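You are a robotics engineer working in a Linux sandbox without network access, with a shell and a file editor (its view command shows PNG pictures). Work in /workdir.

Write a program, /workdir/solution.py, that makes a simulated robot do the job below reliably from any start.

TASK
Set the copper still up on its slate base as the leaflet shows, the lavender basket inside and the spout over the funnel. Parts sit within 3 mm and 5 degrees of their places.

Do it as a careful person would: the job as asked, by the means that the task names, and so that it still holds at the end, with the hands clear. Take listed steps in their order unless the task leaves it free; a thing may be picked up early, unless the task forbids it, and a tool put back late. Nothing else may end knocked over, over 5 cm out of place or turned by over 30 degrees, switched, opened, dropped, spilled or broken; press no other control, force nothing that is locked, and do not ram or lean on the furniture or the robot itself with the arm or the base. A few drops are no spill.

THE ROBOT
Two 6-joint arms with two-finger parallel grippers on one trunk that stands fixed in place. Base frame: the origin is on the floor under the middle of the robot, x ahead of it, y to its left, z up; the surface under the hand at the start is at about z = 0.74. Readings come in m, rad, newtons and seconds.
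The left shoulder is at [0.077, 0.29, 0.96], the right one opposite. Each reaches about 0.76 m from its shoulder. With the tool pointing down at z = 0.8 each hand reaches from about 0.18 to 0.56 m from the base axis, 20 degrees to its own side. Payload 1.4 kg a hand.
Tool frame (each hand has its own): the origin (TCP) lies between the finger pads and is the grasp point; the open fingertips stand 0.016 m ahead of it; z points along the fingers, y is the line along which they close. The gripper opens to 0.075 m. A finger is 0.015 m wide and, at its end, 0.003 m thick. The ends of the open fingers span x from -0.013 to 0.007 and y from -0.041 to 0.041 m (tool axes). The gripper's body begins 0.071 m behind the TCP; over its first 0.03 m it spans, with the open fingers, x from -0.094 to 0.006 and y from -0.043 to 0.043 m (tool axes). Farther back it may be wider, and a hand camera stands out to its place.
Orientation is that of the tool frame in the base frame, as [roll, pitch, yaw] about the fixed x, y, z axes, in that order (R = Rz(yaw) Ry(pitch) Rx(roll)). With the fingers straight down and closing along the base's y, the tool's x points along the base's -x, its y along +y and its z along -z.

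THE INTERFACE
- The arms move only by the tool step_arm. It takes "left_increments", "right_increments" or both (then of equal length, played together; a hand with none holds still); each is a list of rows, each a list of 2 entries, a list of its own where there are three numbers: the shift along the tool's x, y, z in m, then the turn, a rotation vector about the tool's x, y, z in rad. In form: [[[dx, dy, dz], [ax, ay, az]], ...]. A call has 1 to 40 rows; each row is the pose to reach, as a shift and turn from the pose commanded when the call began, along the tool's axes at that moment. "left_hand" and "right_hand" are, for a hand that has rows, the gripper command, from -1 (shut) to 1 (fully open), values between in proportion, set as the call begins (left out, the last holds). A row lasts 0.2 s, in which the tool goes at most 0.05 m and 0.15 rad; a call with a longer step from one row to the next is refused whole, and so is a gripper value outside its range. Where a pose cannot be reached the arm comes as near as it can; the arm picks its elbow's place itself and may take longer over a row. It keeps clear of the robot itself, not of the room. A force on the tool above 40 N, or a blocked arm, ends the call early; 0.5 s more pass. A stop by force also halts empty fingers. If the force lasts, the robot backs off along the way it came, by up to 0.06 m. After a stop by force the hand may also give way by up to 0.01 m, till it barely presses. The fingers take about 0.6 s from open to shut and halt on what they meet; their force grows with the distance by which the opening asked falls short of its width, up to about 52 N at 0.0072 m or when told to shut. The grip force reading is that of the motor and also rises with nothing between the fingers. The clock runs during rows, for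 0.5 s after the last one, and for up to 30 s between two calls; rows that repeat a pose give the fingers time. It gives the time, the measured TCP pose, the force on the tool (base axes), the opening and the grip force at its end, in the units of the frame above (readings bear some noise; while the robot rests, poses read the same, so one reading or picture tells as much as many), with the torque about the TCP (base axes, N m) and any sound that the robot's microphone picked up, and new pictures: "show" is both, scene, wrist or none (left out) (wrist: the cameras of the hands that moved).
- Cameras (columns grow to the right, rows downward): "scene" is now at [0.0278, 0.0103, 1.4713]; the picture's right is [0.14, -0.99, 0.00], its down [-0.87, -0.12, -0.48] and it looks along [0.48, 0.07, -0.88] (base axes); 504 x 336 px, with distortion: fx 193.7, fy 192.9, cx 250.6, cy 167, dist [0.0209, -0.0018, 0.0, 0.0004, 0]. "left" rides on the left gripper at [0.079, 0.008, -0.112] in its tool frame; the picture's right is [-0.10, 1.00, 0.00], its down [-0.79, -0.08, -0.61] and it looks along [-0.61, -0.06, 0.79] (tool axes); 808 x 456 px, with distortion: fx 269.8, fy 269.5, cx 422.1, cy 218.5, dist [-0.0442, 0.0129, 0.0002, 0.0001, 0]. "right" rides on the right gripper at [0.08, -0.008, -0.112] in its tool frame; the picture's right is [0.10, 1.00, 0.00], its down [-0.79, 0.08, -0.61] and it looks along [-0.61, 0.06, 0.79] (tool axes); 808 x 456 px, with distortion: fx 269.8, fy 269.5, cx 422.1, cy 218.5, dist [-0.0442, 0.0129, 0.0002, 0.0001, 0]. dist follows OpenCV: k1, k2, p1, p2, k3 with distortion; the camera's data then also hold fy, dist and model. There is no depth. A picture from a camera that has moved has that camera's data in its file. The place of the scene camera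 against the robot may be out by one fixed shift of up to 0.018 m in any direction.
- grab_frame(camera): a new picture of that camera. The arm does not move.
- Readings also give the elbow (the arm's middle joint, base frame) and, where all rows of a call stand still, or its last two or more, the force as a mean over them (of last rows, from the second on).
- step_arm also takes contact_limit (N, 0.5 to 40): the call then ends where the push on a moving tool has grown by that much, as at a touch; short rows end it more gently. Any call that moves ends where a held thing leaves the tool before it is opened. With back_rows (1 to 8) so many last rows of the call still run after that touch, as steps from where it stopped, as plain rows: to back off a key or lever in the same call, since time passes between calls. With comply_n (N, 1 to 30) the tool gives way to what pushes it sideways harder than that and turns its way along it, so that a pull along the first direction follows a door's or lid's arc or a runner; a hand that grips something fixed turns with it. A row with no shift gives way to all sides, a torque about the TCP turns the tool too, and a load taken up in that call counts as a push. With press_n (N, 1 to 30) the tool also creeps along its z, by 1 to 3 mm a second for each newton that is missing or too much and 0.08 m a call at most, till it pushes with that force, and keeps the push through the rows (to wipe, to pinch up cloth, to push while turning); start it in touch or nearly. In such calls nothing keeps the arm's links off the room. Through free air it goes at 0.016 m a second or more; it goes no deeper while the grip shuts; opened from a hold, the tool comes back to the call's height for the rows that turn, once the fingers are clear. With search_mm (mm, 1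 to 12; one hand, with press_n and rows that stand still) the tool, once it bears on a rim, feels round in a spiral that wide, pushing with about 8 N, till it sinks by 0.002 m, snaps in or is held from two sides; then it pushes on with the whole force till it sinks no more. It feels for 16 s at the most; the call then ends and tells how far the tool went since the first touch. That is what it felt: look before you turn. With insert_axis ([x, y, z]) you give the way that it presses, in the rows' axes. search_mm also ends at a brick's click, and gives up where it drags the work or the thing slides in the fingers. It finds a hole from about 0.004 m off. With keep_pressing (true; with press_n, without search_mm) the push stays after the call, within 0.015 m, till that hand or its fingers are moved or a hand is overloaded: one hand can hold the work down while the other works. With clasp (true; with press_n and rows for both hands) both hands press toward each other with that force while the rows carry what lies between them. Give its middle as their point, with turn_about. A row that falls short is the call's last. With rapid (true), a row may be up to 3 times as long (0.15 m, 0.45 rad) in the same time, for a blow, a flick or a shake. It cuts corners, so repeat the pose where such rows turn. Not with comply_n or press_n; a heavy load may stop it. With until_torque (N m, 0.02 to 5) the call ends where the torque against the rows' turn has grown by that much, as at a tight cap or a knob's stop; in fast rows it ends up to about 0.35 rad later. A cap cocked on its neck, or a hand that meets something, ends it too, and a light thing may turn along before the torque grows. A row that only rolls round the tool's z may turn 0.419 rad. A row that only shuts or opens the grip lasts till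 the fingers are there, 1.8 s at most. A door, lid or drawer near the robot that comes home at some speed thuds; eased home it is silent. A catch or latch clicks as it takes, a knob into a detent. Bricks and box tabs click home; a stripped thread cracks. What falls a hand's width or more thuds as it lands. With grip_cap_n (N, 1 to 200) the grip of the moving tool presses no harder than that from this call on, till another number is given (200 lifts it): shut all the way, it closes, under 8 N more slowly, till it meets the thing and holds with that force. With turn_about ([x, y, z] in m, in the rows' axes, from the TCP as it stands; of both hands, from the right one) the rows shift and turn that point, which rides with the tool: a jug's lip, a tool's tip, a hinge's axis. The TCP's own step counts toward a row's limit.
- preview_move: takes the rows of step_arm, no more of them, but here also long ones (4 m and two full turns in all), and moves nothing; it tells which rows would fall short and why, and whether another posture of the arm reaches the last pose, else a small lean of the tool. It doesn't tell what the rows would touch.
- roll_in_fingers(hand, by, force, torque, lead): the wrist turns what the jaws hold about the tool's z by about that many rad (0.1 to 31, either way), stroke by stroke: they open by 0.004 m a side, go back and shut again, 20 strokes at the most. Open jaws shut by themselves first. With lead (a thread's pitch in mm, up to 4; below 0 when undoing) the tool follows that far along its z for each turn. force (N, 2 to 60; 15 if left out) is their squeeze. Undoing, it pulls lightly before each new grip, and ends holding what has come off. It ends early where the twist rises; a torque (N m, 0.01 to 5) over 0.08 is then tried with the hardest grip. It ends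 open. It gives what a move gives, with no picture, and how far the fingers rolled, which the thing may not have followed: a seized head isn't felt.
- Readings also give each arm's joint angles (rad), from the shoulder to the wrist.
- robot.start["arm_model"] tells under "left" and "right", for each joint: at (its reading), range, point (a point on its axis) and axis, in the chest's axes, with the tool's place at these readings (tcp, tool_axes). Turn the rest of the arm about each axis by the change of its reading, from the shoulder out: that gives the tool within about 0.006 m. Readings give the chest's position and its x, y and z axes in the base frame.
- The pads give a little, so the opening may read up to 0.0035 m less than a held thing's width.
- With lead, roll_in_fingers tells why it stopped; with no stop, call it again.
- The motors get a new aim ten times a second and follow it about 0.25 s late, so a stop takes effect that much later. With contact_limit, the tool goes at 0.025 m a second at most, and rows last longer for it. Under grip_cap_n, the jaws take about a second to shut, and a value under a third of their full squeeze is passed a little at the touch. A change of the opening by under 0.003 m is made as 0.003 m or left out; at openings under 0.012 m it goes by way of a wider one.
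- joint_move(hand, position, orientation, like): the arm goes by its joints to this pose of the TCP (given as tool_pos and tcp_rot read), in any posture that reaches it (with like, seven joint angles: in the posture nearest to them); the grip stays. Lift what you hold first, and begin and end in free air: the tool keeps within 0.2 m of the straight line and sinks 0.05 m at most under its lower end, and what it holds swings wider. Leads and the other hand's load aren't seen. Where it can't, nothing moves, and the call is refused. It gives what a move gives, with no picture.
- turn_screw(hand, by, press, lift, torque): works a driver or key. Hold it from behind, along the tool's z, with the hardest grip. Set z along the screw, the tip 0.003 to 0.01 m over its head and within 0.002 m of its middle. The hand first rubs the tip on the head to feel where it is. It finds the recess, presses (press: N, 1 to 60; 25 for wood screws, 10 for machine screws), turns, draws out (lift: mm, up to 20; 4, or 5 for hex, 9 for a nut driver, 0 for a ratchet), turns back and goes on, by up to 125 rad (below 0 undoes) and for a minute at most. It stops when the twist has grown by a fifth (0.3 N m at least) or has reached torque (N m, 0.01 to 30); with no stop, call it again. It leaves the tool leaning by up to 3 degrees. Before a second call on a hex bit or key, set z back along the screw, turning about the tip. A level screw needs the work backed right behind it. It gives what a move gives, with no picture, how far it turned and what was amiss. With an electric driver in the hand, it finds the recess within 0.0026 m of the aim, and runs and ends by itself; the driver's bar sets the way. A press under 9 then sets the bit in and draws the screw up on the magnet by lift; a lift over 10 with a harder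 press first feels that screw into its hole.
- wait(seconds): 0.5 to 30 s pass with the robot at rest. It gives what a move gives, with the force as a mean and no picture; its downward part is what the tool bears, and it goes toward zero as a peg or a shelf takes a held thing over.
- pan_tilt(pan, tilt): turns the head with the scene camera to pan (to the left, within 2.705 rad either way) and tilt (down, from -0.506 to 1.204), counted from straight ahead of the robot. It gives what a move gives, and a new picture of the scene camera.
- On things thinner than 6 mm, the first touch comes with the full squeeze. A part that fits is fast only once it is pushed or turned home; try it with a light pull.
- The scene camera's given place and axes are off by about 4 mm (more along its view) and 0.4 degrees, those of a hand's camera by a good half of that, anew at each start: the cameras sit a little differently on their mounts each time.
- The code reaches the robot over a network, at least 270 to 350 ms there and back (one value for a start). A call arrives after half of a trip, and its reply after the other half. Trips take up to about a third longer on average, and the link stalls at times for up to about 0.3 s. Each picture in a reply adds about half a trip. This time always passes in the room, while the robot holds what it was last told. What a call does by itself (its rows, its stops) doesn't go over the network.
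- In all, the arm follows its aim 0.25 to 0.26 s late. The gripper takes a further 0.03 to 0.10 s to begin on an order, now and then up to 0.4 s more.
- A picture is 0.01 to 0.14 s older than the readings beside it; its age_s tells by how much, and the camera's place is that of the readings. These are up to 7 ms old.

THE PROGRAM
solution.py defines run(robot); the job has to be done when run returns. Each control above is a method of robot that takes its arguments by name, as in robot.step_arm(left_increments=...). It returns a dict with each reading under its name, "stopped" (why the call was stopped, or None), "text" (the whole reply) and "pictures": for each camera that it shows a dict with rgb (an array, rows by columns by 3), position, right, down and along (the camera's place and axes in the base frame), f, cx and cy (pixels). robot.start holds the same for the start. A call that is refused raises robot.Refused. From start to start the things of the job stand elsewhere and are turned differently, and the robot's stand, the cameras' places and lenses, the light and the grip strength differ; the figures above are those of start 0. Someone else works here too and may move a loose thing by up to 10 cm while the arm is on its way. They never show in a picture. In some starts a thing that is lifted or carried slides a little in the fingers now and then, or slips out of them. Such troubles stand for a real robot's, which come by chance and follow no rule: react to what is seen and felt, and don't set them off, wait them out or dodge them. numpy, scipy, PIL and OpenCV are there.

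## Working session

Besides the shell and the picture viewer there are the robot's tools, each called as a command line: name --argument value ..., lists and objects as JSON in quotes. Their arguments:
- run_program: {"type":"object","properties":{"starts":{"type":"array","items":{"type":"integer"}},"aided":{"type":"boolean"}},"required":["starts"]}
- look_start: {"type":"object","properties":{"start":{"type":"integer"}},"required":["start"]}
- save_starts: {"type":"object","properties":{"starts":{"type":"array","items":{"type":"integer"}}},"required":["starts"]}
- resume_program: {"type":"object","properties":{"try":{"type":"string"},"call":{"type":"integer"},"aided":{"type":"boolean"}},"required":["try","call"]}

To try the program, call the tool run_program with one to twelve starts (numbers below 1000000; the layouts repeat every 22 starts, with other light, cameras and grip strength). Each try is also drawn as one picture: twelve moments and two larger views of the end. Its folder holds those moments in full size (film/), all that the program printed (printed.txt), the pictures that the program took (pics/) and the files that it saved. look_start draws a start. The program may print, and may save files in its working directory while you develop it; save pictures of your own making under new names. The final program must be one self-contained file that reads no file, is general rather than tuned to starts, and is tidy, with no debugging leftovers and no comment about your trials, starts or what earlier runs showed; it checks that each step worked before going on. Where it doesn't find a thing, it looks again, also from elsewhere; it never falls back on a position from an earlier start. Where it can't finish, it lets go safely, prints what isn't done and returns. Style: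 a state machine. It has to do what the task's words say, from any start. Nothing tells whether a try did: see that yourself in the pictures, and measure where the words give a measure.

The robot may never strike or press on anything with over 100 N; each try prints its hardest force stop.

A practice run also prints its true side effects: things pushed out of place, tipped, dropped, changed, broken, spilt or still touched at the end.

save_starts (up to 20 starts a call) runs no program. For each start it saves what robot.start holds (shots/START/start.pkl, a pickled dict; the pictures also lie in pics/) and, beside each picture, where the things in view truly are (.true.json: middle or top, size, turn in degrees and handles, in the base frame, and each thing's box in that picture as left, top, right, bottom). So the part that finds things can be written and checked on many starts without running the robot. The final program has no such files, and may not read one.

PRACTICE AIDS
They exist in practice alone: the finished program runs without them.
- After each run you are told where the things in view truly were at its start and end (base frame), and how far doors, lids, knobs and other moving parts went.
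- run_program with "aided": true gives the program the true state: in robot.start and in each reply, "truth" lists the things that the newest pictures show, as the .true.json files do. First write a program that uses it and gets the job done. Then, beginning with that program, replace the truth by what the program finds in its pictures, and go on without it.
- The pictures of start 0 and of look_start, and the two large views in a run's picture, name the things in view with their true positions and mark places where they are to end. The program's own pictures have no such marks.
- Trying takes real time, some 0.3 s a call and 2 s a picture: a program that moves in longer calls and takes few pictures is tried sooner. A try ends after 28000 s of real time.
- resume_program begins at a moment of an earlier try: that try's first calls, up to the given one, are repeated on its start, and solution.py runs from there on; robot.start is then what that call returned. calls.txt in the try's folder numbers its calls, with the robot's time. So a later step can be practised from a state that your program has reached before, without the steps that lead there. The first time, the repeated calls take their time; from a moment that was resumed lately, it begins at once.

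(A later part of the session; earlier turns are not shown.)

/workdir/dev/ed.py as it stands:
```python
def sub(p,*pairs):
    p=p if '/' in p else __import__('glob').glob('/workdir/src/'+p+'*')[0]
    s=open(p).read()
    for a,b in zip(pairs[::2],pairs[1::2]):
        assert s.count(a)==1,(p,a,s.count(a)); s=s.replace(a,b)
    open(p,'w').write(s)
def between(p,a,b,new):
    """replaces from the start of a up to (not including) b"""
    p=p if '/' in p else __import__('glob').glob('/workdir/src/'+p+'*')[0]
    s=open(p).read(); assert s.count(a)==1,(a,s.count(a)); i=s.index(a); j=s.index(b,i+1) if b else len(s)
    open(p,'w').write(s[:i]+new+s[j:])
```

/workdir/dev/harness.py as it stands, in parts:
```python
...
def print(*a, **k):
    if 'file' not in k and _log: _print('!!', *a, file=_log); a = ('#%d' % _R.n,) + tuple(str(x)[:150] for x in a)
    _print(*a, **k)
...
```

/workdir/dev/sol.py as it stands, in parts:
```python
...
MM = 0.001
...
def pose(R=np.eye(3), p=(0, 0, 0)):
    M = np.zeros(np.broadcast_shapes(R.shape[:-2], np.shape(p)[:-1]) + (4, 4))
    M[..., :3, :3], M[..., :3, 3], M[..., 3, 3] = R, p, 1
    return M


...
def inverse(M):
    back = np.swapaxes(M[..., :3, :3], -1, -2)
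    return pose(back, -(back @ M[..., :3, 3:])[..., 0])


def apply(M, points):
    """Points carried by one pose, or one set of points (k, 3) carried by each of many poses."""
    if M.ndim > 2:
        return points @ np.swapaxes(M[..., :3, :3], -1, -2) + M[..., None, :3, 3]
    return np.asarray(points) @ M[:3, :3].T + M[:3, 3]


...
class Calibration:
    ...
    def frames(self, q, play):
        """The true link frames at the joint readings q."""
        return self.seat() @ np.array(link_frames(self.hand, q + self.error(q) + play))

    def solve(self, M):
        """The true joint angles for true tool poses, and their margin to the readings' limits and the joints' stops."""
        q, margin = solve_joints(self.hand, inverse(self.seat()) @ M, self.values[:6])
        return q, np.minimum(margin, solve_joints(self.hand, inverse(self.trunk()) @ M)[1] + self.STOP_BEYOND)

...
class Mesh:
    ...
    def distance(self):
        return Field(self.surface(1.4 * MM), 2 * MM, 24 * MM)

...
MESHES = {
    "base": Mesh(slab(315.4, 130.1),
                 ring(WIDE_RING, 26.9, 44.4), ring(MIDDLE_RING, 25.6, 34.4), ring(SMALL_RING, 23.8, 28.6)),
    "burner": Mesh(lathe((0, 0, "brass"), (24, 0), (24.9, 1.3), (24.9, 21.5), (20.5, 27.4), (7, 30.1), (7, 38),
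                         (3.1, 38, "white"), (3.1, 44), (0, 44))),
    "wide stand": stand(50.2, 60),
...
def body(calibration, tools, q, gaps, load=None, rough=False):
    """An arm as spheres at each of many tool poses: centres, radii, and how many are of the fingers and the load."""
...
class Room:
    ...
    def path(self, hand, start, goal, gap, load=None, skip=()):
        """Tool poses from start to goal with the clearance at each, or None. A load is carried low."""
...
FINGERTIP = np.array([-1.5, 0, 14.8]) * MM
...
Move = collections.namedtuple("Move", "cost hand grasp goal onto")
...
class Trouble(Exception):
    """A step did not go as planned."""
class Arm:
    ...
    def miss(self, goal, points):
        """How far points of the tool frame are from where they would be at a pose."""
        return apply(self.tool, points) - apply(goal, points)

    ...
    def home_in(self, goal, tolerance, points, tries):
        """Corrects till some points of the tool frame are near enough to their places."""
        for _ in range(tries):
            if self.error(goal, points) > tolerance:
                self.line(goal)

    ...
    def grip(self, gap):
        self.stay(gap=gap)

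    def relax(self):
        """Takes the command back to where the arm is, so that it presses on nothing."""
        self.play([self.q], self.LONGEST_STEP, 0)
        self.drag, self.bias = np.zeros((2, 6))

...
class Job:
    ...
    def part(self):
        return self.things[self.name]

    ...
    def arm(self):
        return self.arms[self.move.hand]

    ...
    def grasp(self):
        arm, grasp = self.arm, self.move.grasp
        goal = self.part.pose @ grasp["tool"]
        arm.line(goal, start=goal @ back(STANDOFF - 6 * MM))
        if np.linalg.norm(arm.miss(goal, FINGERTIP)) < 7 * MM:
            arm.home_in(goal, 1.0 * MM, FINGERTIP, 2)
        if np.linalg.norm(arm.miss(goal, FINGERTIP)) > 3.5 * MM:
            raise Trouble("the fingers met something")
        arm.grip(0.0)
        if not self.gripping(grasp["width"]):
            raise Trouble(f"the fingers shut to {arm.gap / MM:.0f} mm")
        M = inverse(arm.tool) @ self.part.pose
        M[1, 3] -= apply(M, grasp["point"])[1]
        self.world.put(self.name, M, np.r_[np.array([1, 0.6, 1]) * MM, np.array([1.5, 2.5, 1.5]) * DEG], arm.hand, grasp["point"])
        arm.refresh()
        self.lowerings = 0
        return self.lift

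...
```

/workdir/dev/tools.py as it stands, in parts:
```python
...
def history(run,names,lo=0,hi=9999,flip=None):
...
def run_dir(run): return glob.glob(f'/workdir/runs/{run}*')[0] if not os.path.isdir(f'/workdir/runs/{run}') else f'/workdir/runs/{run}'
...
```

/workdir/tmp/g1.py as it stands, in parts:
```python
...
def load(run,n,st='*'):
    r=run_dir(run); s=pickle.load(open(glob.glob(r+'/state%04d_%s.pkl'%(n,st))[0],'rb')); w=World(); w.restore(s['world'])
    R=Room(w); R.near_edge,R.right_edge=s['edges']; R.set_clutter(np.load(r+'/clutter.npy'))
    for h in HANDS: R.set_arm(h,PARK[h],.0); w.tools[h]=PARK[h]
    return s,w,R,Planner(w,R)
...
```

```bash
cd /workdir && ./lg 024_start87 40 90 | cut -c1-220 | head -80; cat tmp/g1.py; cat dev/harness.py
```

```text
 #40 l rows 2 [-3 2 -1 -3 -1 -1] F [-2 0 0] gap 21.7 miss [-0.7 -0.2 -0.7] 0.2deg
 #41 l rows 1 [-4 2 -1 1 0 -2] F [-1 -1 0] gap 4.6
LIFT wide stand #41 t=141 
 #42 l rows 5 [ -2 -15 -6 -5 -9 0] F [ 0 0 -3] gap 4.6 miss [ 0.5 -0.5 0.8] 0.1deg
CARRY wide stand #42 t=143 
 #43 l rows 17 [ -1 -6 -4 -4 -11 1] F [ 0 -1 -1] gap 4.6 miss [travel] 1.3
 OBS #43 burne 0.59/74 d0.6|wide 0.85/507 d5.5 [] 3.7s
 #44 l rows 3 [ 7 -1 -14 8 -6 0] F [-3 2 -2] gap 4.6 miss [travel] 2.5
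 OBS #44 wide 0.88/507 d0.1 [] 0.9s
LOWER wide stand #44 t=152 
 #45 l rows 3 [ 0 0 -11 1 -9 0] F [-2 1 0] gap 4.6 miss [-0.3 1.7 0.1] 0.3deg
 #46 l rows 2 [ -2 -3 -5 -4 -11 -1] F [-2 1 -1] gap 4.6 miss [-0.2 0.7 0.1] 0.2deg
 #47 l rows 2 [ -3 -1 -3 -6 -13 -2] F [0 0 0] gap 4.6 miss [0.5 0.3 1.4] 0.2deg
 #48 l rows 2 [ -3 -1 -4 -2 -13 -1] F [-1 1 -1] gap 4.6 miss [ 0.6 -0.3 0.2] 0.2deg
 #49 l rows 2 [ -2 -8 4 -9 -14 2] F [ 1 0 -1] gap 4.6 miss [-0.5 -0.5 -1.2] 0.3deg
 #50 l rows 2 [ 0 -15 -4 -2 -10 1] F [-2 0 -2] gap 4.6 miss [-0.5 0.1 -1.7] 0.3deg
CENTRE wide stand #50 t=160 
 #51 l rows 1 [ 1 -15 -3 -3 -10 0] F [-1 0 -2] gap 4.6
 OBS #51 wide 0.89/463 d0.1|funne 0.60/57 d0.0 [] 0.9s
 #52 l rows 2 [ -1 -19 2 -8 -7 3] F [ 0 1 -3] gap 4.6 miss [-0.2 0.8 -0.1] 0.3deg
 #53 l rows 2 [ -2 -19 0 -7 -9 3] F [-1 1 -2] gap 4.6 miss [-0.3 0. -0.5] 0.1deg
SET_DOWN wide stand #53 t=165 
 #54 l rows 2 [ 0 -8 -9 3 -8 2] F [-6 3 -2] gap 4.6 miss [ 0.5 -0.6 1. ] 0.4deg
RELEASE wide stand #54 t=166 
 #55 l rows 1 [-1 -8 -6 2 -7 1] F [ 0 0 -1] gap 21.7
 #56 l rows 1 [-1 1 -6 4 -3 -1] F [1 1 1] gap 21.7
 #57 l rows 10 [-2 -3 3 -1 0 1] F [-9 4 -2] gap 21.7 miss [0.7 0.8 0.6] 0.1deg
 OBS #57 wide 0.86/383 d0.4 [] 1.2s
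CHECK wide stand #57 t=172 
 SITS [ 0.6 -0.6 -0.1] tilt 0.1 yaw 89.8
PLAN pipe #57 t=172 
APPROACH pipe #57 t=172 left table cost 46.8 lean 33/48
 #58 l rows 29 [ -2 4 7 -12 2 -8] F [-2 1 0] gap 17.7 miss [travel] 1.6
 OBS #58 pipe 0.87/179 d0.1 [] 0.5s
 #59 l rows 3 [-2 -2 2 -3 2 0] F [ 1 0 -1] gap 17.7 miss [-0. 0.4 -1.7] 0.4deg
 OBS #59 pipe 0.92/179 d0.0 [] 0.4s
GRASP pipe #59 t=185 
 #60 l rows 5 [ -3 15 -12 6 -6 -4] F [-4 1 1] gap 17.7 miss [ 0.5 -0.6 4.5] 0.5deg
 #61 l rows 2 [-1 11 4 2 -4 -1] F [0 1 2] gap 17.7 miss [ 2.2 -1.7 4. ] 0.5deg
 #62 l rows 2 [ 1 13 7 6 -4 2] F [-12 4 4] gap 17.5 miss [ 2.1 -1.5 3.5] 0.6deg
!! pipe: the fingers met something
RECOVER pipe #62 t=190 
 #63 l rows 1 [-1 2 -3 2 -2 3] F [-6 2 1] gap 17.7
 #64 l rows 1 [ 0 2 -2 1 -2 3] F [0 0 0] gap 17.7
 #65 l rows 7 [ 4 -4 -2 -1 8 6] F [4 0 0] gap 17.7 miss [-1. -0.3 -1.5] 0.4deg
 OBS #65 pipe 0.82/206 d2.4 [] 0.5s
PLAN pipe #65 t=194 
APPROACH pipe #65 t=194 left table cost 53.3 lean 33/48
 #66 l rows 7 [ 0 -6 -5 6 6 6] F [ 3 -1 0] gap 17.7 miss [travel] 1.8
 OBS #66 pipe 0.85/162 d0.3 [] 0.4s
 #67 l rows 7 [ 0 19 -28 11 1 0] F [-2 1 -1] gap 17.7 miss [-2.5 -0.3 0.9] 0.2deg
 OBS #67 pipe 0.84/183 d0.2 [] 0.5s
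GRASP pipe #67 t=203 
 #68 l rows 5 [-3 12 -2 0 -3 -1] F [-4 1 1] gap 17.7 miss [2.1 0.1 4.6] 0.4deg
 #69 l rows 2 [ -3 8 20 -13 -4 0] F [-2 1 2] gap 17.5 miss [ 2.4 -0.3 4.4] 0.3deg
 #70 l rows 2 [-3 14 3 8 -6 1] F [1 0 2] gap 17.5 miss [ 2.9 -0.5 5.1] 1.0deg
!! pipe: the fingers met something
RECOVER pipe #70 t=208 
 #71 l rows 1 [-1 4 -8 6 0 0] F [-7 2 2] gap 17.7
 #72 l rows 1 [-1 3 -4 4 0 0] F [-1 0 0] gap 17.7
 #73 l rows 7 [ 3 -9 2 0 6 7] F [ 3 -1 -1] gap 17.7 miss [-0.2 0.1 -2.7] 0.3deg
 OBS #73 pipe 0.80/203 d3.1 [] 0.7s
PLAN pipe #73 t=212 
APPROACH pipe #73 t=212 left table cost 60.7 lean 33/48
 #74 l rows 7 [ 3 -8 3 2 2 2] F [2 0 0] gap 17.7 miss [travel] 1.1
 OBS #74 pipe 0.72/173 d0.3 [] 0.6s
 #75 l rows 7 [-5 5 -7 5 -7 -6] F [-4 0 1] gap 17.7 miss [-0.5 1.3 -0.6] 0.2deg
 OBS #75 pipe 0.82/165 d0.3 [] 0.4s
GRASP pipe #75 t=221 
 #76 l rows 5 [-4 5 13 -5 -8 -4] F [ 8 -1 0] gap 17.7 miss [ 2.4 -0.3 5.5] 0.5deg
 #77 l rows 2 [ -5 7 19 -3 -12 -6] F [-2 1 2] gap 17.5 miss [ 2.7 -0.2 5. ] 0.7deg
 #78 l rows 2 [ -4 24 -10 23 -5 -1] F [-8 3 4] gap 17.5 miss [ 2.7 -0.4 4.7] 1.0deg
!! pipe: the fingers met something
RECOVER pipe #78 t=226 
 #79 l rows 1 [-1 -1 3 2 -2 2] F [-7 2 2] gap 17.7
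 #80 l rows 1 [-1 -3 7 -1 -3 0] F [ 0 -1 0] gap 17.7
 #81 l rows 7 [ 3 -13 14 -13 6 4] F [ 3 -2 -1] gap 17.7 miss [-0.3 0.2 -2.1] 0.5deg
 OBS #81 pipe 0.77/204 d3.5 [] 0.4s
PLAN pipe #81 t=230 
from tools import *
def load(run,n,st='*'):
    r=run_dir(run); s=pickle.load(open(glob.glob(r+'/state%04d_%s.pkl'%(n,st))[0],'rb')); w=World(); w.restore(s['world'])
    R=Room(w); R.near_edge,R.right_edge=s['edges']; R.set_clutter(np.load(r+'/clutter.npy'))
    for h in HANDS: R.set_arm(h,PARK[h],.0); w.tools[h]=PARK[h]
    return s,w,R,Planner(w,R)
def listing(w,R,P,name,top=8):
    t=grasps(name).ravel(); M=w.things[name].pose
    for h in HANDS:
        c=t['cost']+P.rate(h,name,M,t); T=M@t['tool']; st=P.strain(h,T)
        print(h,'finite',np.isfinite(t['cost']).sum(),'above',(np.isfinite(t['cost'])&above_table(T,t['gap'])).sum(),'reach',(np.isfinite(t['cost'])&above_table(T,t['gap'])&np.isfinite(st)).sum(),'free',np.isfinite(c).sum())
        for i in cheapest(c,top,t['kind']): print('  %.1f (own %.1f strain %.1f)'%(c[i],t['cost'][i],st[i]),t['point'][i]*1e3,'gap %.0f depth %.1f'%(t['gap'][i]*1e3,(apply(t['tool'][i],FINGERTIP)-t['point'][i])@t['tool'][i][:3,2]*1e3),'zc',T[i,2,:3],R.clearances(h,T[i][None],t['gap'][i],[name])[0]*1e3)
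if __name__=='__main__':
    s,w,R,P=load(sys.argv[1],int(sys.argv[2])); listing(w,R,P,sys.argv[3])


# ======== dev hooks (not in the final program)
import os, pickle, time, json, sys, traceback
np.set_printoptions(precision=1, suppress=True, linewidth=200)
_NAMES = {'slate still base':'base','spirit burner':'burner','wide iron stand':'wide stand','copper boiler':'boiler','lavender basket':'basket','onion dome':'dome','small glass flask':'flask','enamel funnel':'funnel','tall iron stand':'tall stand','cooling pot':'pot','swan neck pipe':'pipe','thermometer':'thermometer','drilled oak block':'block'}
_CFG = json.load(open('/workdir/tmp/cfg.json'))
class _Done(Exception): pass
class _Robot:
    def __init__(s, r): s.r, s.start, s.Refused, s.n, s.truth, s.last = r, r.start, r.Refused, 0, {}, r.start
    def __getattr__(s, k):
        def call(**kw):
            s.n += 1; rep = getattr(s.r, k)(**kw); s.last = rep
            extra = [l for l in rep.get('text', '').split('\n') if l.split(':')[0] not in s.start and l.strip() and 'mean' not in l and 'allow a turn' not in l]
            if _CFG.get('full'): log('FULL', {k: v for k, v in rep.items() if k not in ('pictures', 'truth')}, kw)
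            if extra: log('   TEXT', ' / '.join(extra)[:600])
            if s.n > _CFG.get('until', 9999): raise _Done
            for t in rep.get('truth', []):
                if t['name'] in _NAMES: s.truth[_NAMES[t['name']]] = dict(t, call=s.n)
            return rep
        return call
_S = ['']; _log = None; _R = None; _calls = []; _obs = [0]
def log(*a):
    print(*a, file=_log); _log.flush()
_send = Arm.send
def _send2(self, poses, picture=False, gap=None):
    q0, c0 = self.q.copy(), solve_joints(self.hand, self.command)[0]
    try: _send(self, poses, picture, gap)
    finally:
        r = _R.last; h = self.hand; t = self.held()
        _calls.append(dict(n=_R.n, h=h, q0=q0, c0=c0, cmd=solve_joints(h, poses)[0], q=self.q.copy(), held=t and t.name, com=apply(t.pose, t.mesh.mass_centre) if t else (0, 0, 0), free=getattr(self, 'free', None), state=_S[0], gap=self.gap, force=r[h + '_force'], by=[f.name for f in traceback.extract_stack()[-5:-1]]))
        log('   #%d %s rows %d lag(mrad) %s F %s gap %.1f' % (_R.n, h[0], len(poses), ((solve_joints(h, self.command)[0] - self.q) * 1e3).round().astype(int), np.round(r[h + '_force']).astype(int), self.gap * 1e3))
Arm.send = _send2
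_follow = Arm.follow
def _follow2(self, *a, **k):
    self.free = k.get('free', True)
    try: _follow(self, *a, **k)
    finally: self.free = None
Arm.follow = _follow2
_line = Arm.line
def _line2(self, goal, *a, **k):
    _line(self, goal, *a, **k); t = self.held()
    log('      miss', self.miss(goal, FINGERTIP if t is None else t.pose[:3, 3]) * 1e3, '%.1fdeg' % (np.linalg.norm(turn_vector(goal[:3, :3] @ self.tool[:3, :3].T)) / DEG))
Arm.line = _line2
_travel = Arm.travel
def _travel2(self, goal, *a, **k):
    _travel(self, goal, *a, **k); log('      miss [travel] %.1f' % (self.error(goal) * 1e3))
    if self.error(goal) > 3.5e-3: log('   FAR #%d %.1f' % (_R.n, self.error(goal) * 1e3))
Arm.travel = _travel2
_observe = Job.observe
def _bare(w):
    v, c, p, _ = w.snapshot(); n = len(w.first_covariance); return v, c[:n, :n], p, {}
def _observe2(self, arm, earlier=(), retake=True):
    before, tools, pic, gap = _bare(self.world), dict(self.world.tools), arm.picture, arm.gap
    c0 = {n: self.things[n].centre() for n in self.world.known()}; t0 = time.time()
    n0 = _R.n; v = _observe(self, arm, earlier, retake)
    if _R.n != n0: return v
    ok, jpg = cv2.imencode('.png', pic['rgb'])
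    pickle.dump(dict(hand=arm.hand, q=arm.q, gap=gap, pic=dict(pic, rgb=jpg), before=before, after=_bare(self.world), play=v.play, tools=tools, truth={k: t for k, t in _R.truth.items() if t['call'] == _R.n}, name=self.name), open('obs%04d.pkl' % _R.n, 'wb'))
    s = []
    for n in self.world.known():
        sh, c = self.world.support([v], n); d = np.linalg.norm(self.things[n].centre() - c0[n]) * 1e3
        if c >= 15 and (n == self.name or sh < .6 or d > 1): s.append('%s %.2f/%d d%.1f' % (n[:5], sh, c, d))
    log('   OBS #%d' % _R.n, '|'.join(s), 'play', v.play / DEG * 10, 'missing', list(self.missing), '%.1fs' % (time.time() - t0))
    return v
Job.observe = _observe2
def _state(job):
    d = {k: v for k, v in job.__dict__.items() if k not in ('world', 'things', 'room', 'planner', 'arms', 'move', 'last_view')}
    return dict(job=d, move=job.move and tuple(job.move), world=_bare(job.world), play={h: a.calibration.play for h, a in job.arms.items()}, cmd={h: a.command for h, a in job.arms.items()}, edges=(job.room.near_edge, job.room.right_edge), n=_R.n, giver=job.giver)
_set_clutter = Room.set_clutter
def _sc(self, H):
    np.save('clutter.npy', H); _set_clutter(self, H)
Room.set_clutter = _sc
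_enter = Job.enter
def _enter2(self, state):
    nm = _S[0] = state.__name__
    if nm not in ('survey', 'take_stock'): pickle.dump(dict(_state(self), state=nm), open('state%04d_%s.pkl' % (_R.n, nm), 'wb'))
    if nm == 'plan' and self.name == _CFG.get('stop'): return None
    m = self.move
    log('%s %s #%d t=%.0f real %.0f' % (nm.upper(), self.name, _R.n, _R.last['time_s'], time.time() - _T0), '' if nm != 'approach' else '%s %s cost %.1f lean %.0f/%.0f' % (m.hand, m.onto, m.cost, angle_between((self.part.pose @ m.grasp['tool'])[:3, 2], -Z) / DEG, angle_between((m.goal @ m.grasp['tool'])[:3, 2], -Z) / DEG))
    if nm == 'check' and self.part.pose is not None and m.onto == 'seat':
        off = inverse(self.place(self.name)) @ self.part.pose; c = self.part.mesh.centre * (self.name == 'pipe', 0, 1)
        log('   SITS', (apply(off, c) - c) * 1e3, 'tilt %.1f yaw %.1f' % (angle_between(off[:3, 2], Z) / DEG, heading(off[:3, 0]) / DEG))
    return _enter(self, state)
Job.enter = _enter2
_print = print
def print(*a, **k):
    if 'file' not in k and _log: _print('!!', *a, file=_log); a = ('#%d' % _R.n,) + tuple(str(x)[:150] for x in a)
    _print(*a, **k)
def run(robot):
    global _log, _R, _T0
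    _log = open('log.txt', 'w'); _R = _Robot(robot); _T0 = time.time(); job = Job(_R); state = job.survey
    if _CFG.get('resume'):
        s = pickle.load(open(_CFG['resume'], 'rb')); job.__dict__.update(s['job']); job.move = s['move'] and Move(*s['move']); job.world.restore((*s['world'][:3], {}))
        job.room.near_edge, job.room.right_edge = s['edges']; job.room.set_clutter(np.load(os.path.dirname(_CFG['resume']) + '/clutter.npy')); _R.n = s['n']
        for h, a in job.arms.items(): a.command = s['cmd'][h]; a.calibration.play = s['play'][h]; a.refresh()
        state = getattr(job, s['state']); job.last_view = type('V', (), dict(eye=np.zeros(3))); job.__dict__.pop('giver', 0)
        if s.get('giver'): v = job.world.steady = View.__new__(View); a = job.arms[s['giver']]; v.hand, v.tool, v.gap = a.hand, a.tool, a.gap
    try:
        while state is not None: state = job.enter(state)
        if 'truth' in _R.start:
            _R.pan_tilt(pan=0.0, tilt=1.0); T = _R.truth; b = T['base']; Mb = inverse(pose(rot_z(b['yaw'] * DEG), (*b['centre'][:2], .74))); s = []; bad = []
            for k in SEATS:
                if k not in T: continue
                c = MESHES[k].centre.copy(); c[2] = {'flask': .028, 'boiler': .038, 'dome': .041, 'basket': .029}.get(k, c[2]); per = 90 if 'stand' in k else 360
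                yaw = 0 if k in ROUND else (T[k]['yaw'] - b['yaw'] + per / 2) % per - per / 2
                e = (apply(Mb, np.array(T[k]['centre'])) - SEATS[k].pose[:3, 3] - rot_z(yaw * DEG) @ c) * 1e3
                s.append('%s(%.0f,%.0f,%.0f|%.0f,%d)' % (k[:4], *e, yaw, T[k]['tilt']))
                if np.linalg.norm(e) > 2.6 or abs(yaw) > 3 or T[k]['tilt'] > 3: bad.append(s[-1])
            log('TRUE', *s); _print('TRUE over 2.6mm/3deg:', *bad)
    except _Done: pass
    finally:
        pickle.dump(_calls, open('calls.pkl', 'wb')); pickle.dump(dict(_state(job), state='end'), open('end.pkl', 'wb')); log('END real %.0f' % (time.time() - _T0))
```

```bash
cd /workdir && ./py tmp/g1.py 024_start87 57 pipe 2>&1 | cut -c1-200; cat tmp/tip.py | head -30; ls runs | tail -30; cat dev/tools.py | cut -c1-200 | head -80
```

```text
left finite 9812 above 1030 reach 14 free 2
  12.9 (own 4.9 strain 3.7) [88.    0.   13.37] gap 18 depth 4.0 zc [ 0.39 -0.37 -0.84] [ 1.48 40.92 15.13]
right finite 9812 above 1030 reach 2 free 0
from tools import *
rows=[]
for r in sorted(glob.glob('runs/02*/')+glob.glob('runs/019*/')):
    if not os.path.exists(r+'calls.pkl'): continue
    C={c['n']:c for c in pickle.load(open(r+'calls.pkl','rb'))}
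    for f in sorted(glob.glob(r+'state*_grasp.pkl')):
        s=pickle.load(open(f,'rb')); m=Move(*s['move']); name=s['job']['agenda'][0][0]
        w=World(); w.restore(s['world']); a=w.arms[m.hand]; a.play=s['play'][m.hand]; G=w.things[name].pose@m.grasp['tool']
        if G[2,3]>.775: continue
        n=s['n']+1; k=0
        while n+1 in C and C[n+1]['state']=='grasp' and 'line' in ''.join(C[n+1]['by'])+('line' if '_line2' in C[n+1]['by'] else ''): n+=1; k+=1
        T=a.frames(C[n]['q'],a.play)[-1]; g=C[n]['gap']/2e-3
        def low(T,pts): return (apply(T,np.array([(x,sg*(g+y),z) for x,y,z in pts for sg in (1,-1)])*1e-3)[:,2].min()-.74)*1e3
        F,rr=finger_points(C[n]['gap']); mine=((apply(T,F)[:,2]-rr).min()-.74)*1e3
        goal=((apply(G,F)[:,2]-rr).min()-.74)*1e3
        rows.append((mine,'%s %s#%d %s tries %d goal %.1f mine %.1f blunt %.1f z16 %.1f | axes z-comp %s body %.0f'%(r[5:-1],m.hand[0],n,name[:5],k,goal,mine,low(T,[(-13,0,16),(-13,3,16),(7,0,16),(7,3,16)]),low(T,[(-8,0,16),(-8,3,16),(7,0,16),(7,3,16)]),T[2,:3].round(2),(apply(T,np.array([(-94,43,-71),(-94,-43,-71)])*1e-3)[:,2].min()-.74)*1e3)))
for _,s in sorted(rows)[:45]: print(s)
018_start11
019_start11
019_start6
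020_start18
021_start10
021_start12
021_start14
021_start16
021_start18
021_start20
021_start5
021_start7
022_start3
023_start45
023_start46
023_start47
023_start48
023_start50
023_start52
023_start55
023_start62
023_start64
024_start66
024_start71
024_start73
024_start75
024_start79
024_start82
024_start85
024_start87
import sys; sys.path.insert(0,'/workdir/dev')
from sol import *
import pickle, json, time, glob, os
np.set_printoptions(precision=2,suppress=True,linewidth=190)
_restore0=World.restore
World.restore=lambda s,snap,*a: _restore0(s,snap if len(snap)==4 else (*snap,{}))
def bare(w):
    v,c,p,_=w.snapshot(); n=len(w.first_covariance); return v,c[:n,:n],p,{}
def virt(view,tgt,half=0.06,n=400):
    z=np.array(tgt)-view.eye; d=np.linalg.norm(z); z/=d; x=unit(np.cross(z,Z)); y=np.cross(z,x)
    f=n/2/half*d; R=np.c_[x,y,z]
    u,w=np.meshgrid(np.arange(n)-n/2+.5,np.arange(n)-n/2+.5)
    uv=view.project(view.eye+np.stack([u/f,w/f,np.ones_like(u)],-1)@R.T)[0].astype(np.float32)
    im=cv2.remap(view.rgb,uv,None,cv2.INTER_CUBIC)
    def proj(P):
        Q=(P-view.eye)@R; return Q[:,:2]/Q[:,2:]*f+n/2-.5
    return im,proj
def crop(view,items,tgt,half=.06,n=400,gam=.75,dots=True,spacing=2.):
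    im,proj=virt(view,tgt,half,n); im=np.ascontiguousarray(((im/255.)**gam*255).astype(np.uint8))
    for k,(mesh,M) in enumerate(items if dots else []):
        o=Outline(view,mesh,M,[b for j,b in enumerate(items) if j!=k],spacing,masked=False)
        for (a,b),s in zip(proj(o.points),o.rim):
            if abs(a)<5000 and abs(b)<5000: cv2.circle(im,(int(a*16),int(b*16)),13,(0,255,0) if s else (0,160,255),-1,cv2.LINE_AA,4)
    return im
def overlay(view,world,k=1,gam=.8):
    im=cv2.resize(((view.rgb/255.)**gam*255).astype(np.uint8),None,fx=k,fy=k,interpolation=cv2.INTER_CUBIC)
    os_=[world.outline(view,n) for n,t in world.things.items() if t.pose is not None and (t.holder is None or t.holder==view.hand or t.holder in world.tools)]+finger_outlines(view)
    for o in os_:
        for (a,b),s in zip((o.uv+.5)*k-.5,o.rim): cv2.circle(im,(int(a*16),int(b*16)),11,(0,255,0) if s else (0,160,255),-1,cv2.LINE_AA,4)
    return im
def sheet(ims,cols,path='/workdir/tmp/a.png'):
    ims=list(ims); h=max(i.shape[0] for i in ims); w=max(i.shape[1] for i in ims)
    ims=[np.pad(i,((0,h-i.shape[0]),(0,w-i.shape[1]),(0,0))) for i in ims]; ims+=[np.zeros_like(ims[0])]*(-len(ims)%cols)
    cv2.imwrite(path,np.vstack([np.hstack(ims[i:i+cols]) for i in range(0,len(ims),cols)])[...,::-1])
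def up(x,y,yaw=0,z=.74): return pose(rot_z(yaw*DEG),(x,y,z))
def cal(w,sd=False):
    for h,a in w.arms.items():
        v=a.values; s=np.sqrt(np.diag(w.covariance)[w.arm_slot[h]]); k=np.r_[[1/DEG]*10,[1000]*3,[1/DEG]*3,[1000]*3,[1/DEG]*3]
        print(h[0],*[(v*k)[a:b] for a,b in((0,6),(6,10),(10,13),(13,16),(16,19),(19,22))])
        if sd: print('   sd',s*k)
NAMES={'slate still base':'base','spirit burner':'burner','wide iron stand':'wide stand','copper boiler':'boiler','lavender basket':'basket','onion dome':'dome','small glass flask':'flask','enamel fun
SETS={int(p.split('start')[1].split('/')[0]):p for p in glob.glob('/workdir/runs/00[78]_start*/survey.pkl')}
def truth(n):
    T={}
    for f in glob.glob(f'/workdir/shots/{n if n<40 else n%22}/pics/*.true.json'):
        d=json.load(open(f))
        for t in (d if isinstance(d,list) else d.get('things',d.get('truth'))):
            if t['name'] in NAMES: T.setdefault(NAMES[t['name']],t)
    return T
def true_pose(name,t):
    c=np.array(t['centre']); yaw=t['yaw']
    if 'stand' in name: yaw+=45
    if name=='pot': c=c-0.017*rot_z(yaw*DEG)[:,0]
    return up(c[0],c[1],yaw)
def survey(n,w):
    S=pickle.load(open(SETS[n],'rb'))
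    return [w.admit(View(w.arms[s['h']],s['r']['pictures'][s['h']],solve_joints(s['h'],tool_pose(s['r'],s['h']))[0],s['r'][s['h']+'_finger_gap']),w.views) for s in S]
def fitted(n,path='/workdir/tmp/fits.pkl'):
    w=World(); V=survey(n,w); snap,play=pickle.load(open(path,'rb'))[n]; w.restore(snap)
    for v,p in zip(V,play): v.play[:]=p; v.update()
    return w,V
def bestviews(V,p,k=3):
    p=np.array(p,float); ok=[v for v in V if v.sees(p+np.array([[0,0,0],[.03,0,0],[-.03,0,0],[0,.03,0],[0,-.03,0]]))[1].all()]
    return sorted(ok,key=lambda v:np.linalg.norm(v.eye-p))[:k]

def found(n):
    w=World(); V=survey(n,w); snap,plays=pickle.load(open(f'/workdir/tmp/found{n}.pkl','rb')); w.restore(snap,V,plays); return w,V
def alltruth(n):
    T=truth(n)
    if n in SETS:
        for s in pickle.load(open(SETS[n],'rb')):
            for t in s['r'].get('truth',[]):
                if t['name'] in NAMES: T.setdefault(NAMES[t['name']],t)
    return T

def camera_pose(picture):
    u, _, v = np.linalg.svd(np.column_stack([picture["right"], picture["down"], picture["along"]]))
    return pose(u @ v, picture["position"])
def obs(run,n,when='after'):
    """world and view of a logged observation"""
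```

```bash
cd /workdir && cat tmp/v1.py; cat > tmp/q1.py <<'E'
from tools import *
sys.path.insert(0,'tmp')
from g1 import load
s,w,R,P=load('024_start87',59,'grasp'); m=Move(*s['move']); M=w.things['pipe'].pose; G=M@m.grasp['tool']
print(M.round(3)); print(G.round(3)); print(m.grasp['tool'].round(2))
C={c['n']:c for c in pickle.load(open(run_dir('024_start87')+'/calls.pkl','rb'))}
a=w.arms['left']; a.play=s['play']['left']
for n in (60,61,62,63,64):
    T=a.frames(C[n]['q'],a.play)[-1]; print(n, apply(inverse(T)@M,m.grasp['point'])*1e3, (apply(T,np.array([(x,y,16) for x in (-8,7) for y in (-11.9,11.9)])*1e-3)[:,2]-.74)*1e3, C[n]['q'])
history('024_start87',['pipe'],55,90)
E
./py tmp/q1.py 2>&1 | cut -c1-200; ./py tmp/v1.py 024_start87 59 65 67 73
```

```text
from tools import *
ims=[]
for n in map(int,sys.argv[2:]):
    w,v=obs(sys.argv[1],n); ims.append(overlay(v,w)); print(n,v.hand,'age',v.o['pic'].get('age_s'),'play',v.play/DEG)
sheet(ims,2)
[[-0.03  0.02  1.    0.66]
 [ 1.    0.    0.03 -0.02]
 [-0.    1.   -0.02  0.75]
 [ 0.    0.    0.    1.  ]]
[[ 0.01 -0.92  0.4   0.66]
 [-0.92 -0.16 -0.36  0.07]
 [ 0.39 -0.37 -0.84  0.76]
 [ 0.    0.    0.    1.  ]]
[[-0.92 -0.13 -0.37  0.09]
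 [ 0.39 -0.38 -0.84  0.01]
 [-0.03 -0.91  0.4   0.01]
 [ 0.    0.    0.    1.  ]]
60 [-3.81  2.02 14.12] [11.97  3.1  17.93  9.07] [-0.25  1.34  0.74  0.55  0.23 -1.99]
61 [-4.62  3.25 12.67] [11.56  2.65 17.5   8.59] [-0.25  1.36  0.72  0.56  0.22 -1.99]
62 [-4.24  2.93 12.4 ] [11.1   2.15 17.04  8.09] [-0.25  1.35  0.73  0.55  0.22 -1.99]
63 [-4.37  3.4  12.99] [11.8   2.86 17.78  8.84] [-0.25  1.35  0.73  0.55  0.23 -1.99]
64 [-4.76  3.46 13.13] [12.1   3.16 18.08  9.14] [-0.25  1.35  0.73  0.55  0.23 -1.99]
57 l  | pipe true [  6.5 143.1  10. ] yaw -177 tilt 91 err [0.8 1.1 0.9] -0.0
58 l  | pipe true [  6.5 143.1  10. ] yaw -177 tilt 91 err [0.9 0.9 0.9] -0.1
59 l  | pipe true [  6.5 143.1  10. ] yaw -177 tilt 91 err [0.9 0.9 1. ] -0.1
65 l  | pipe true [  6.5 146.1  10. ] yaw -177 tilt 91 err [0.8 0.6 1.1] 0.1
66 l  | pipe true [  6.5 146.1  10. ] yaw -177 tilt 91 err [0.8 0.6 1. ] 0.1
67 l  | pipe true [  6.5 146.1  10. ] yaw -177 tilt 91 err [0.9 0.7 1.1] 0.1
73 l  | pipe true [  6.4 150.1  10. ] yaw -176 tilt 91 err [1.  0.1 1.2] -0.6
74 l  | pipe true [  6.4 150.1  10. ] yaw -176 tilt 91 err [1.  0.1 1. ] -0.5
75 l  | pipe true [  6.4 150.1  10. ] yaw -176 tilt 91 err [1.1 0.3 1. ] -0.6
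81 l  | pipe true [  6.3 154.1  10. ] yaw -176 tilt 91 err [1.1 0.3 1.2] -0.1
82 l  | pipe true [  6.3 154.1  10. ] yaw -176 tilt 91 err [1.  0.4 1.1] -0.2
83 l  | pipe true [  6.3 154.1  10. ] yaw -176 tilt 91 err [1.  0.4 1.1] -0.2
88 l  | pipe true [  6.3 154.1  10. ] yaw -176 tilt 91 err [0.9 0.6 1. ] -0.2
59 left age 0.092 play [-0.05  0.05  0.01 -0.08 -0.04 -0.04]
65 left age 0.1 play [-0.18  0.05  0.04 -0.02  0.05  0.03]
67 left age 0.094 play [ 0.08 -0.01 -0.    0.02  0.02  0.08]
73 left age 0.105 play [-0.15  0.03  0.04  0.04  0.04  0.09]
```

View /workdir/tmp/a.png

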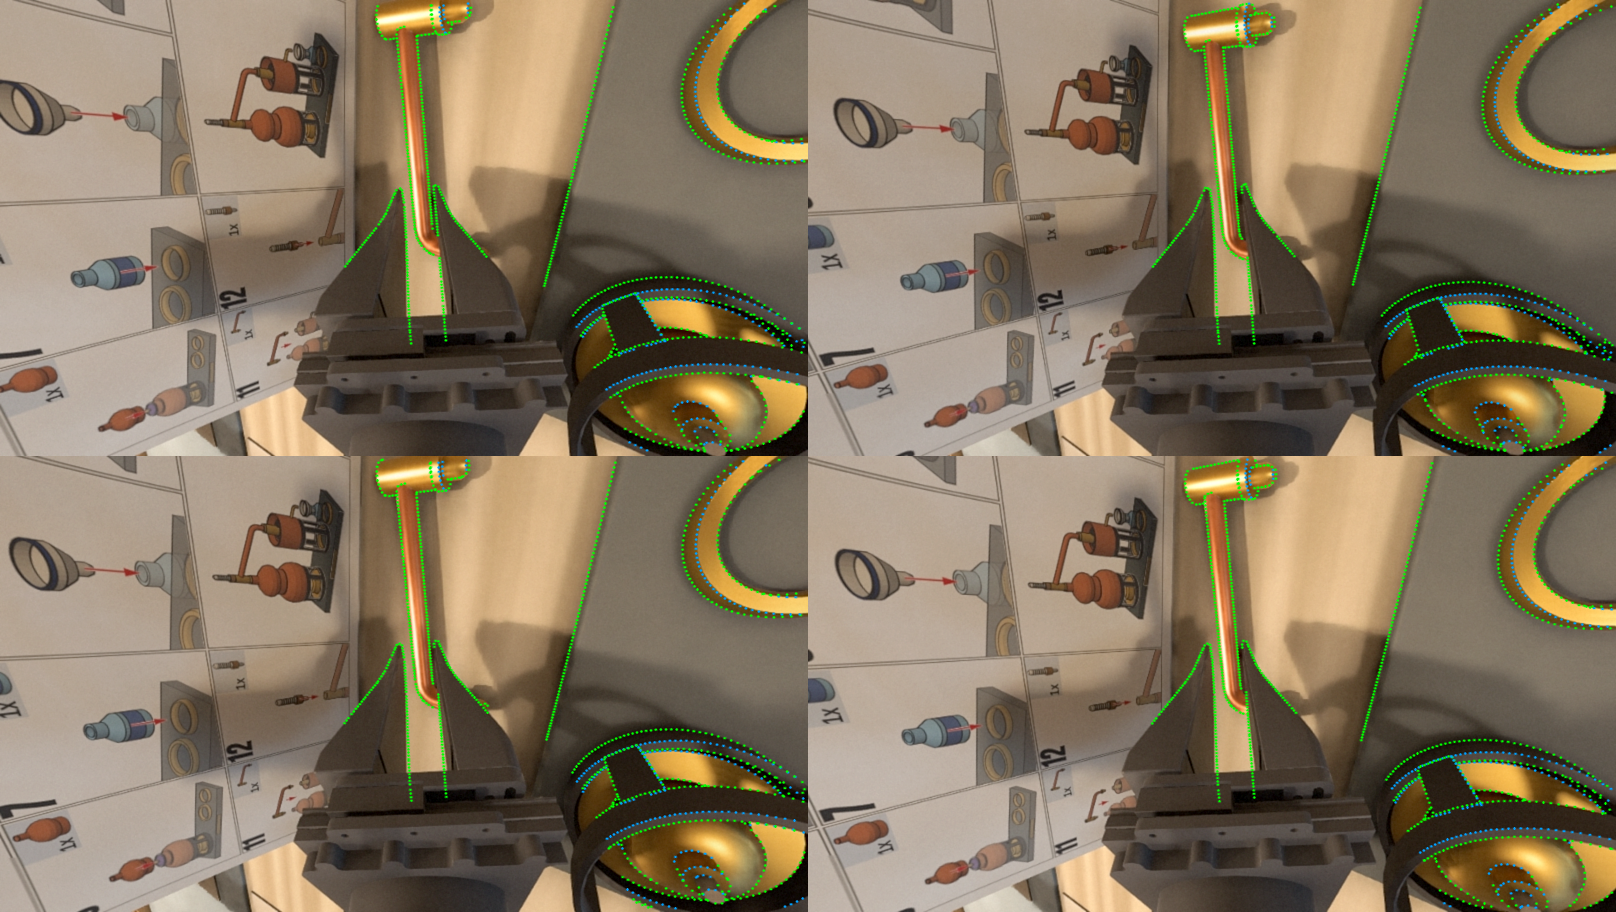

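```bash
cd /workdir && cp -r src tmp/src_v17 && cat > tmp/e.py <<'E'
from ed import *
sub('80','''        if np.linalg.norm(arm.miss(goal, FINGERTIP)) < 7 * MM:
            arm.home_in(goal, 1.0 * MM, FINGERTIP, 2)
        if np.linalg.norm(arm.miss(goal, FINGERTIP)) > 3.5 * MM:
            raise Trouble("the fingers met something")
        arm.grip(0.0)
''','''        if np.linalg.norm(arm.miss(goal, FINGERTIP)) < 7 * MM:
            arm.home_in(goal, 1.0 * MM, FINGERTIP, 2)
        if np.linalg.norm(arm.miss(goal, FINGERTIP)) > 3.5 * MM:
            depth = (FINGERTIP - apply(inverse(arm.tool) @ self.part.pose, grasp["point"]))[2]
            if depth < 0.5 * MM or np.linalg.norm(arm.miss(goal, FINGERTIP)) > 7 * MM:
                raise Trouble("the fingers met something")
            arm.relax()
        arm.grip(0.0)
''')
E
./py tmp/e.py; cat tmp/ev.py | head -30; ./py tmp/ev.py runs/024_start73 runs/024_start75 2>&1 | cut -c1-220 | head -30
```

```text
from tools import *
for r in sorted(sum([glob.glob(f'runs/{p}*/') for p in sys.argv[1:]],[])):
    if not os.path.exists(r+'log.txt'): continue
    last={}; held=set(); out=[]
    for f in sorted(glob.glob(r+'obs*.pkl')):
        o=pickle.load(open(f,'rb')); n=int(f[-8:-4])
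        for k,(M,h) in o['after'][2].items():
            if h: held.add(k)
        for k,t in o['truth'].items():
            c=np.array(t['centre'])
            if k in last and k not in held and np.linalg.norm(c-last[k][0])>.008 and c[2]<.8 and last[k][0][2]<.8: out.append('#%d-%d(%s) %s %s->%s yaw %d->%d tilt %d'%(last[k][2],n,o['name'][:5],k,last[k][0]*1e3,c*1e3,last[k][1],t['yaw'],t['tilt']))
            last[k]=(c,t['yaw'],n)
    print(r[5:-1],out,[l.strip()[3:40] for l in open(r+'log.txt') if l.startswith('!!') and 'set up' not in l][:4])
```

```bash
cd /workdir && ./lg 024_start73 108 122 | cut -c1-200 | head -40; ./lg 024_start75 122 134 | cut -c1-200 | head -40
```

```text
 #108 l rows 2 [ 8 -4 -8 4 7 9] F [ 0 1 -2] gap 23.0 miss [-0.6 -0.2 -0.8] 0.1deg
 #109 l rows 2 [ 7 -5 -7 2 7 7] F [-1 0 -2] gap 23.0 miss [ 0.1 0.4 -0. ] 0.1deg
SET_DOWN dome #109 t=280 
 #110 l rows 2 [ 7 -4 3 -5 8 5] F [ 2 -1 1] gap 23.0 miss [ 0.6 -0.3 1.7] 0.1deg
RELEASE dome #110 t=281 
 #111 l rows 1 [ 5 -4 3 -5 4 4] F [ 1 -1 0] gap 41.0
 #112 l rows 1 [ 3 0 -1 0 0 3] F [1 0 0] gap 41.0
 #113 l rows 9 [ -1 6 -11 7 0 -1] F [-1 1 -2] gap 41.0 miss [-0.5 0.4 -0.7] 0.1deg
 OBS #113 dome 0.87/128 d0.7 [] 0.7s
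CHECK dome #113 t=286 
 SITS [0.3 0.7 0.6] tilt 0.6 yaw 74.9
PLAN flask #113 t=286 
APPROACH flask #113 t=286 right seat cost 0.9 lean 0/0
 #114 l rows 11 [ 1 4 -11 4 2 4] F [-1 -1 -1] gap 41.0 miss [travel] 1.2
 #115 r rows 12 [ 1 -1 1 -4 1 0] F [0 0 0] gap 62.1 miss [travel] 1.0
 #116 r rows 1 [ 1 0 1 -4 1 0] F [ 1 -1 1] gap 62.1
 OBS #116 flask 0.86/80 d0.5|pot 0.26/160 d0.1 ['pot'] 1.4s
!! flask: things are not as they were
RECOVER flask #116 t=297 
 #117 r rows 1 [ 0 0 0 -1 -1 -2] F [0 0 0] gap 62.1
 #118 r rows 1 [ 0 0 0 -1 -1 -2] F [ 0 0 -1] gap 62.1
PLAN flask #118 t=300 
 #119 r rows 9 [ 1 7 -9 1 -2 0] F [-8 2 -1] gap 62.1 miss [travel] 2.0
 OBS #119 flask 0.82/51 d0.3 ['pot'] 0.6s
 #120 r rows 15 [ 1 -4 3 -8 3 2] F [-2 -1 0] gap 62.1 miss [travel] 1.1
 OBS #120 flask 0.97/66 d0.2 ['pot'] 0.3s
APPROACH flask #120 t=309 right seat cost 0.8 lean 0/0
 #121 r rows 14 [-3 2 -1 0 -2 -4] F [-2 0 0] gap 62.1 miss [travel] 0.4
 OBS #121 dome 0.56/34 d0.2|flask 0.94/81 d0.0 [] 1.1s
 #122 r rows 7 [ 3 6 -1 0 2 3] F [0 0 1] gap 62.1 miss [-0.7 -1.2 -0.6] 0.2deg
 OBS #122 flask 0.92/107 d0.1 [] 0.6s
GRASP flask #122 t=324 


 #122 l rows 2 [ 1 -3 -5 -7 5 -1] F [ 2 -1 0] gap 23.0 miss [-0.6 0.5 -0.6] 0.1deg
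 #123 l rows 2 [ 0 0 -11 -3 2 -2] F [-3 0 -2] gap 23.0 miss [-0.2 0.2 -0.3] 0.1deg
SET_DOWN dome #123 t=296 
 #124 l rows 2 [ 0 3 -5 -7 -1 -4] F [ 1 -1 2] gap 23.0 miss [ 0. -0.4 1.6] 0.3deg
RELEASE dome #124 t=297 
 #125 l rows 1 [ 1 3 -4 -7 3 -4] F [-1 0 0] gap 41.0
 #126 l rows 1 [-1 0 0 -2 1 0] F [ 2 -1 0] gap 41.0
 #127 l rows 10 [ 4 4 -14 14 5 6] F [-1 1 -1] gap 41.0 miss [ 0.7 -0.9 -1.7] 0.2deg
 OBS #127 dome 0.94/123 d0.9 [] 0.5s
CHECK dome #127 t=302 
 SITS [0.8 0.9 0.5] tilt 0.7 yaw 74.8
PLAN flask #127 t=302 
APPROACH flask #127 t=302 right seat cost 0.7 lean 0/0
 #128 l rows 14 [10 9 -1 -4 4 8] F [3 2 2] gap 41.0 miss [travel] 1.9
 #129 r rows 9 [ 0 -2 8 -3 3 0] F [ 5 -1 1] gap 61.5 miss [travel] 1.4
 #130 r rows 1 [-1 -1 6 -2 3 1] F [0 0 0] gap 61.5
 OBS #130 base 0.58/26 d0.0|flask 0.92/84 d0.3|tall 0.16/162 d0.1 ['tall stand'] 1.6s
!! flask: things are not as they were
RECOVER flask #130 t=312 
 #131 r rows 1 [-2 0 0 0 0 0] F [-2 0 -1] gap 61.5
 #132 r rows 1 [-1 1 -1 0 0 -1] F [-1 0 0] gap 61.5
PLAN flask #132 t=316 
 #133 r rows 13 [ 0 -1 -1 3 0 -4] F [ 3 -2 0] gap 61.5 miss [travel] 0.5
 OBS #133 flask 0.89/28 d0.2 ['tall stand'] 0.6s
 #134 r rows 20 [ 1 -3 3 -4 2 0] F [2 0 0] gap 61.5 miss [travel] 0.5
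 OBS #134 flask 0.88/59 d0.1 ['tall stand'] 0.4s
APPROACH flask #134 t=326 right seat cost 0.7 lean 0/0
```

```bash
cd /workdir && ./py tmp/ev.py 024 023 2>&1 | cut -c1-260; cat > tmp/q2.py <<'E'
from tools import *
sys.path.insert(0,'tmp')
from g1 import load
for run,n,k,name in (('024_start73',113,115,'pot'),('024_start75',127,129,'tall stand')):
    s,w,R,P=load(run,n,'approach'); C={c['n']:c for c in pickle.load(open(run_dir(run)+'/calls.pkl','rb'))}
    a=w.arms['right']; M=w.things[name].pose; print(run,name,M[:3,3],'flask',w.things['flask'].pose[:3,3])
    for q in C[k]['cmd']:
        T=a.frames(q,a.play)[-1]; cen,rad,cnt=body(a,T[None],a.solve(T[None])[0],[.075])
        print('  ',T[:3,3].round(3),'%.0f'%((MESHES[name].distance(apply(inverse(M),cen[0]))-rad).min()*1e3))
E
./py tmp/q2.py
```

```text
023_start45 ['#22-24(the s) basket [444. 218. 769.]->[378. 216. 770.] yaw -2->-2 tilt 0'] ['thermometer: it does not sit in its p']
023_start46 [] []
023_start47 [] []
023_start48 ['#177-178(pipe) pipe [ 471. -188.  750.]->[ 425. -212.  750.] yaw -169->-167 tilt 91'] ['burner: the left arm finds no free wa', 'flask: it stays 6 mm above its seat', 'pipe: things are not as they were', 'pipe: things are not as they were']
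023_start50 [] ['dome: the dome has left its place', 'thermometer: the thermometer has left']
023_start52 [] ['wide stand: things are not as they we']
023_start55 [] []
023_start62 ['#152-161(pot) pot [ 522. -320.  785.]->[ 371. -294.  797.] yaw -5->105 tilt 90'] ['pot: the right arm was halted: stoppe', 'thermometer: the fingers met somethin']
023_start64 ['#63-68(baske) basket [404. 374. 769.]->[472. 410. 770.] yaw -125->-126 tilt 0'] ['basket: the fingers shut to 0 mm']
024_start66 [] ['boiler: the left arm was halted: stop', 'basket: it is caught on the rim of it']
024_start71 [] ['boiler: the left arm was halted: stop']
024_start73 ['#113-116(flask) pot [ 457. -274.  785.]->[ 454. -304.  785.] yaw 173->174 tilt 0'] ['flask: things are not as they were']
024_start75 ['#127-130(flask) tall stand [ 322. -331.  785.]->[ 329. -361.  785.] yaw -84->-84 tilt 0'] ['flask: things are not as they were']
024_start79 [] []
024_start82 [] []
024_start85 ['#59-60(boile) boiler [545. 288. 778.]->[498. 249. 778.] yaw 101->100 tilt 0'] ['boiler: things are not as they were']
024_start87 [] ['pipe: the fingers met something', 'pipe: the fingers met something', 'pipe: the fingers met something', 'pot: it does not sit in its place']
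024_start73 pot [ 0.47 -0.28  0.74] flask [ 0.35 -0.28  0.74]
   [ 0.28 -0.32  1.01] 241
   [ 0.28 -0.32  0.99] 227
   [ 0.29 -0.31  0.98] 212
   [ 0.3  -0.31  0.96] 193
   [ 0.31 -0.3   0.95] 173
   [ 0.32 -0.3   0.94] 153
   [ 0.33 -0.29  0.92] 134
   [ 0.33 -0.29  0.91] 114
   [ 0.34 -0.29  0.89] 95
   [ 0.35 -0.28  0.88] 75
   [ 0.35 -0.28  0.88] 75
   [ 0.35 -0.28  0.88] 75
024_start75 tall stand [ 0.32 -0.33  0.74] flask [ 0.44 -0.34  0.74]
   [ 0.29 -0.32  1.  ] 155
   [ 0.32 -0.33  0.97] 126
   [ 0.34 -0.33  0.94] 97
   [ 0.37 -0.33  0.92] 69
   [ 0.39 -0.34  0.89] 46
   [ 0.41 -0.34  0.88] 45
   [ 0.43 -0.34  0.88] 59
   [ 0.43 -0.34  0.88] 59
   [ 0.43 -0.34  0.88] 59
```

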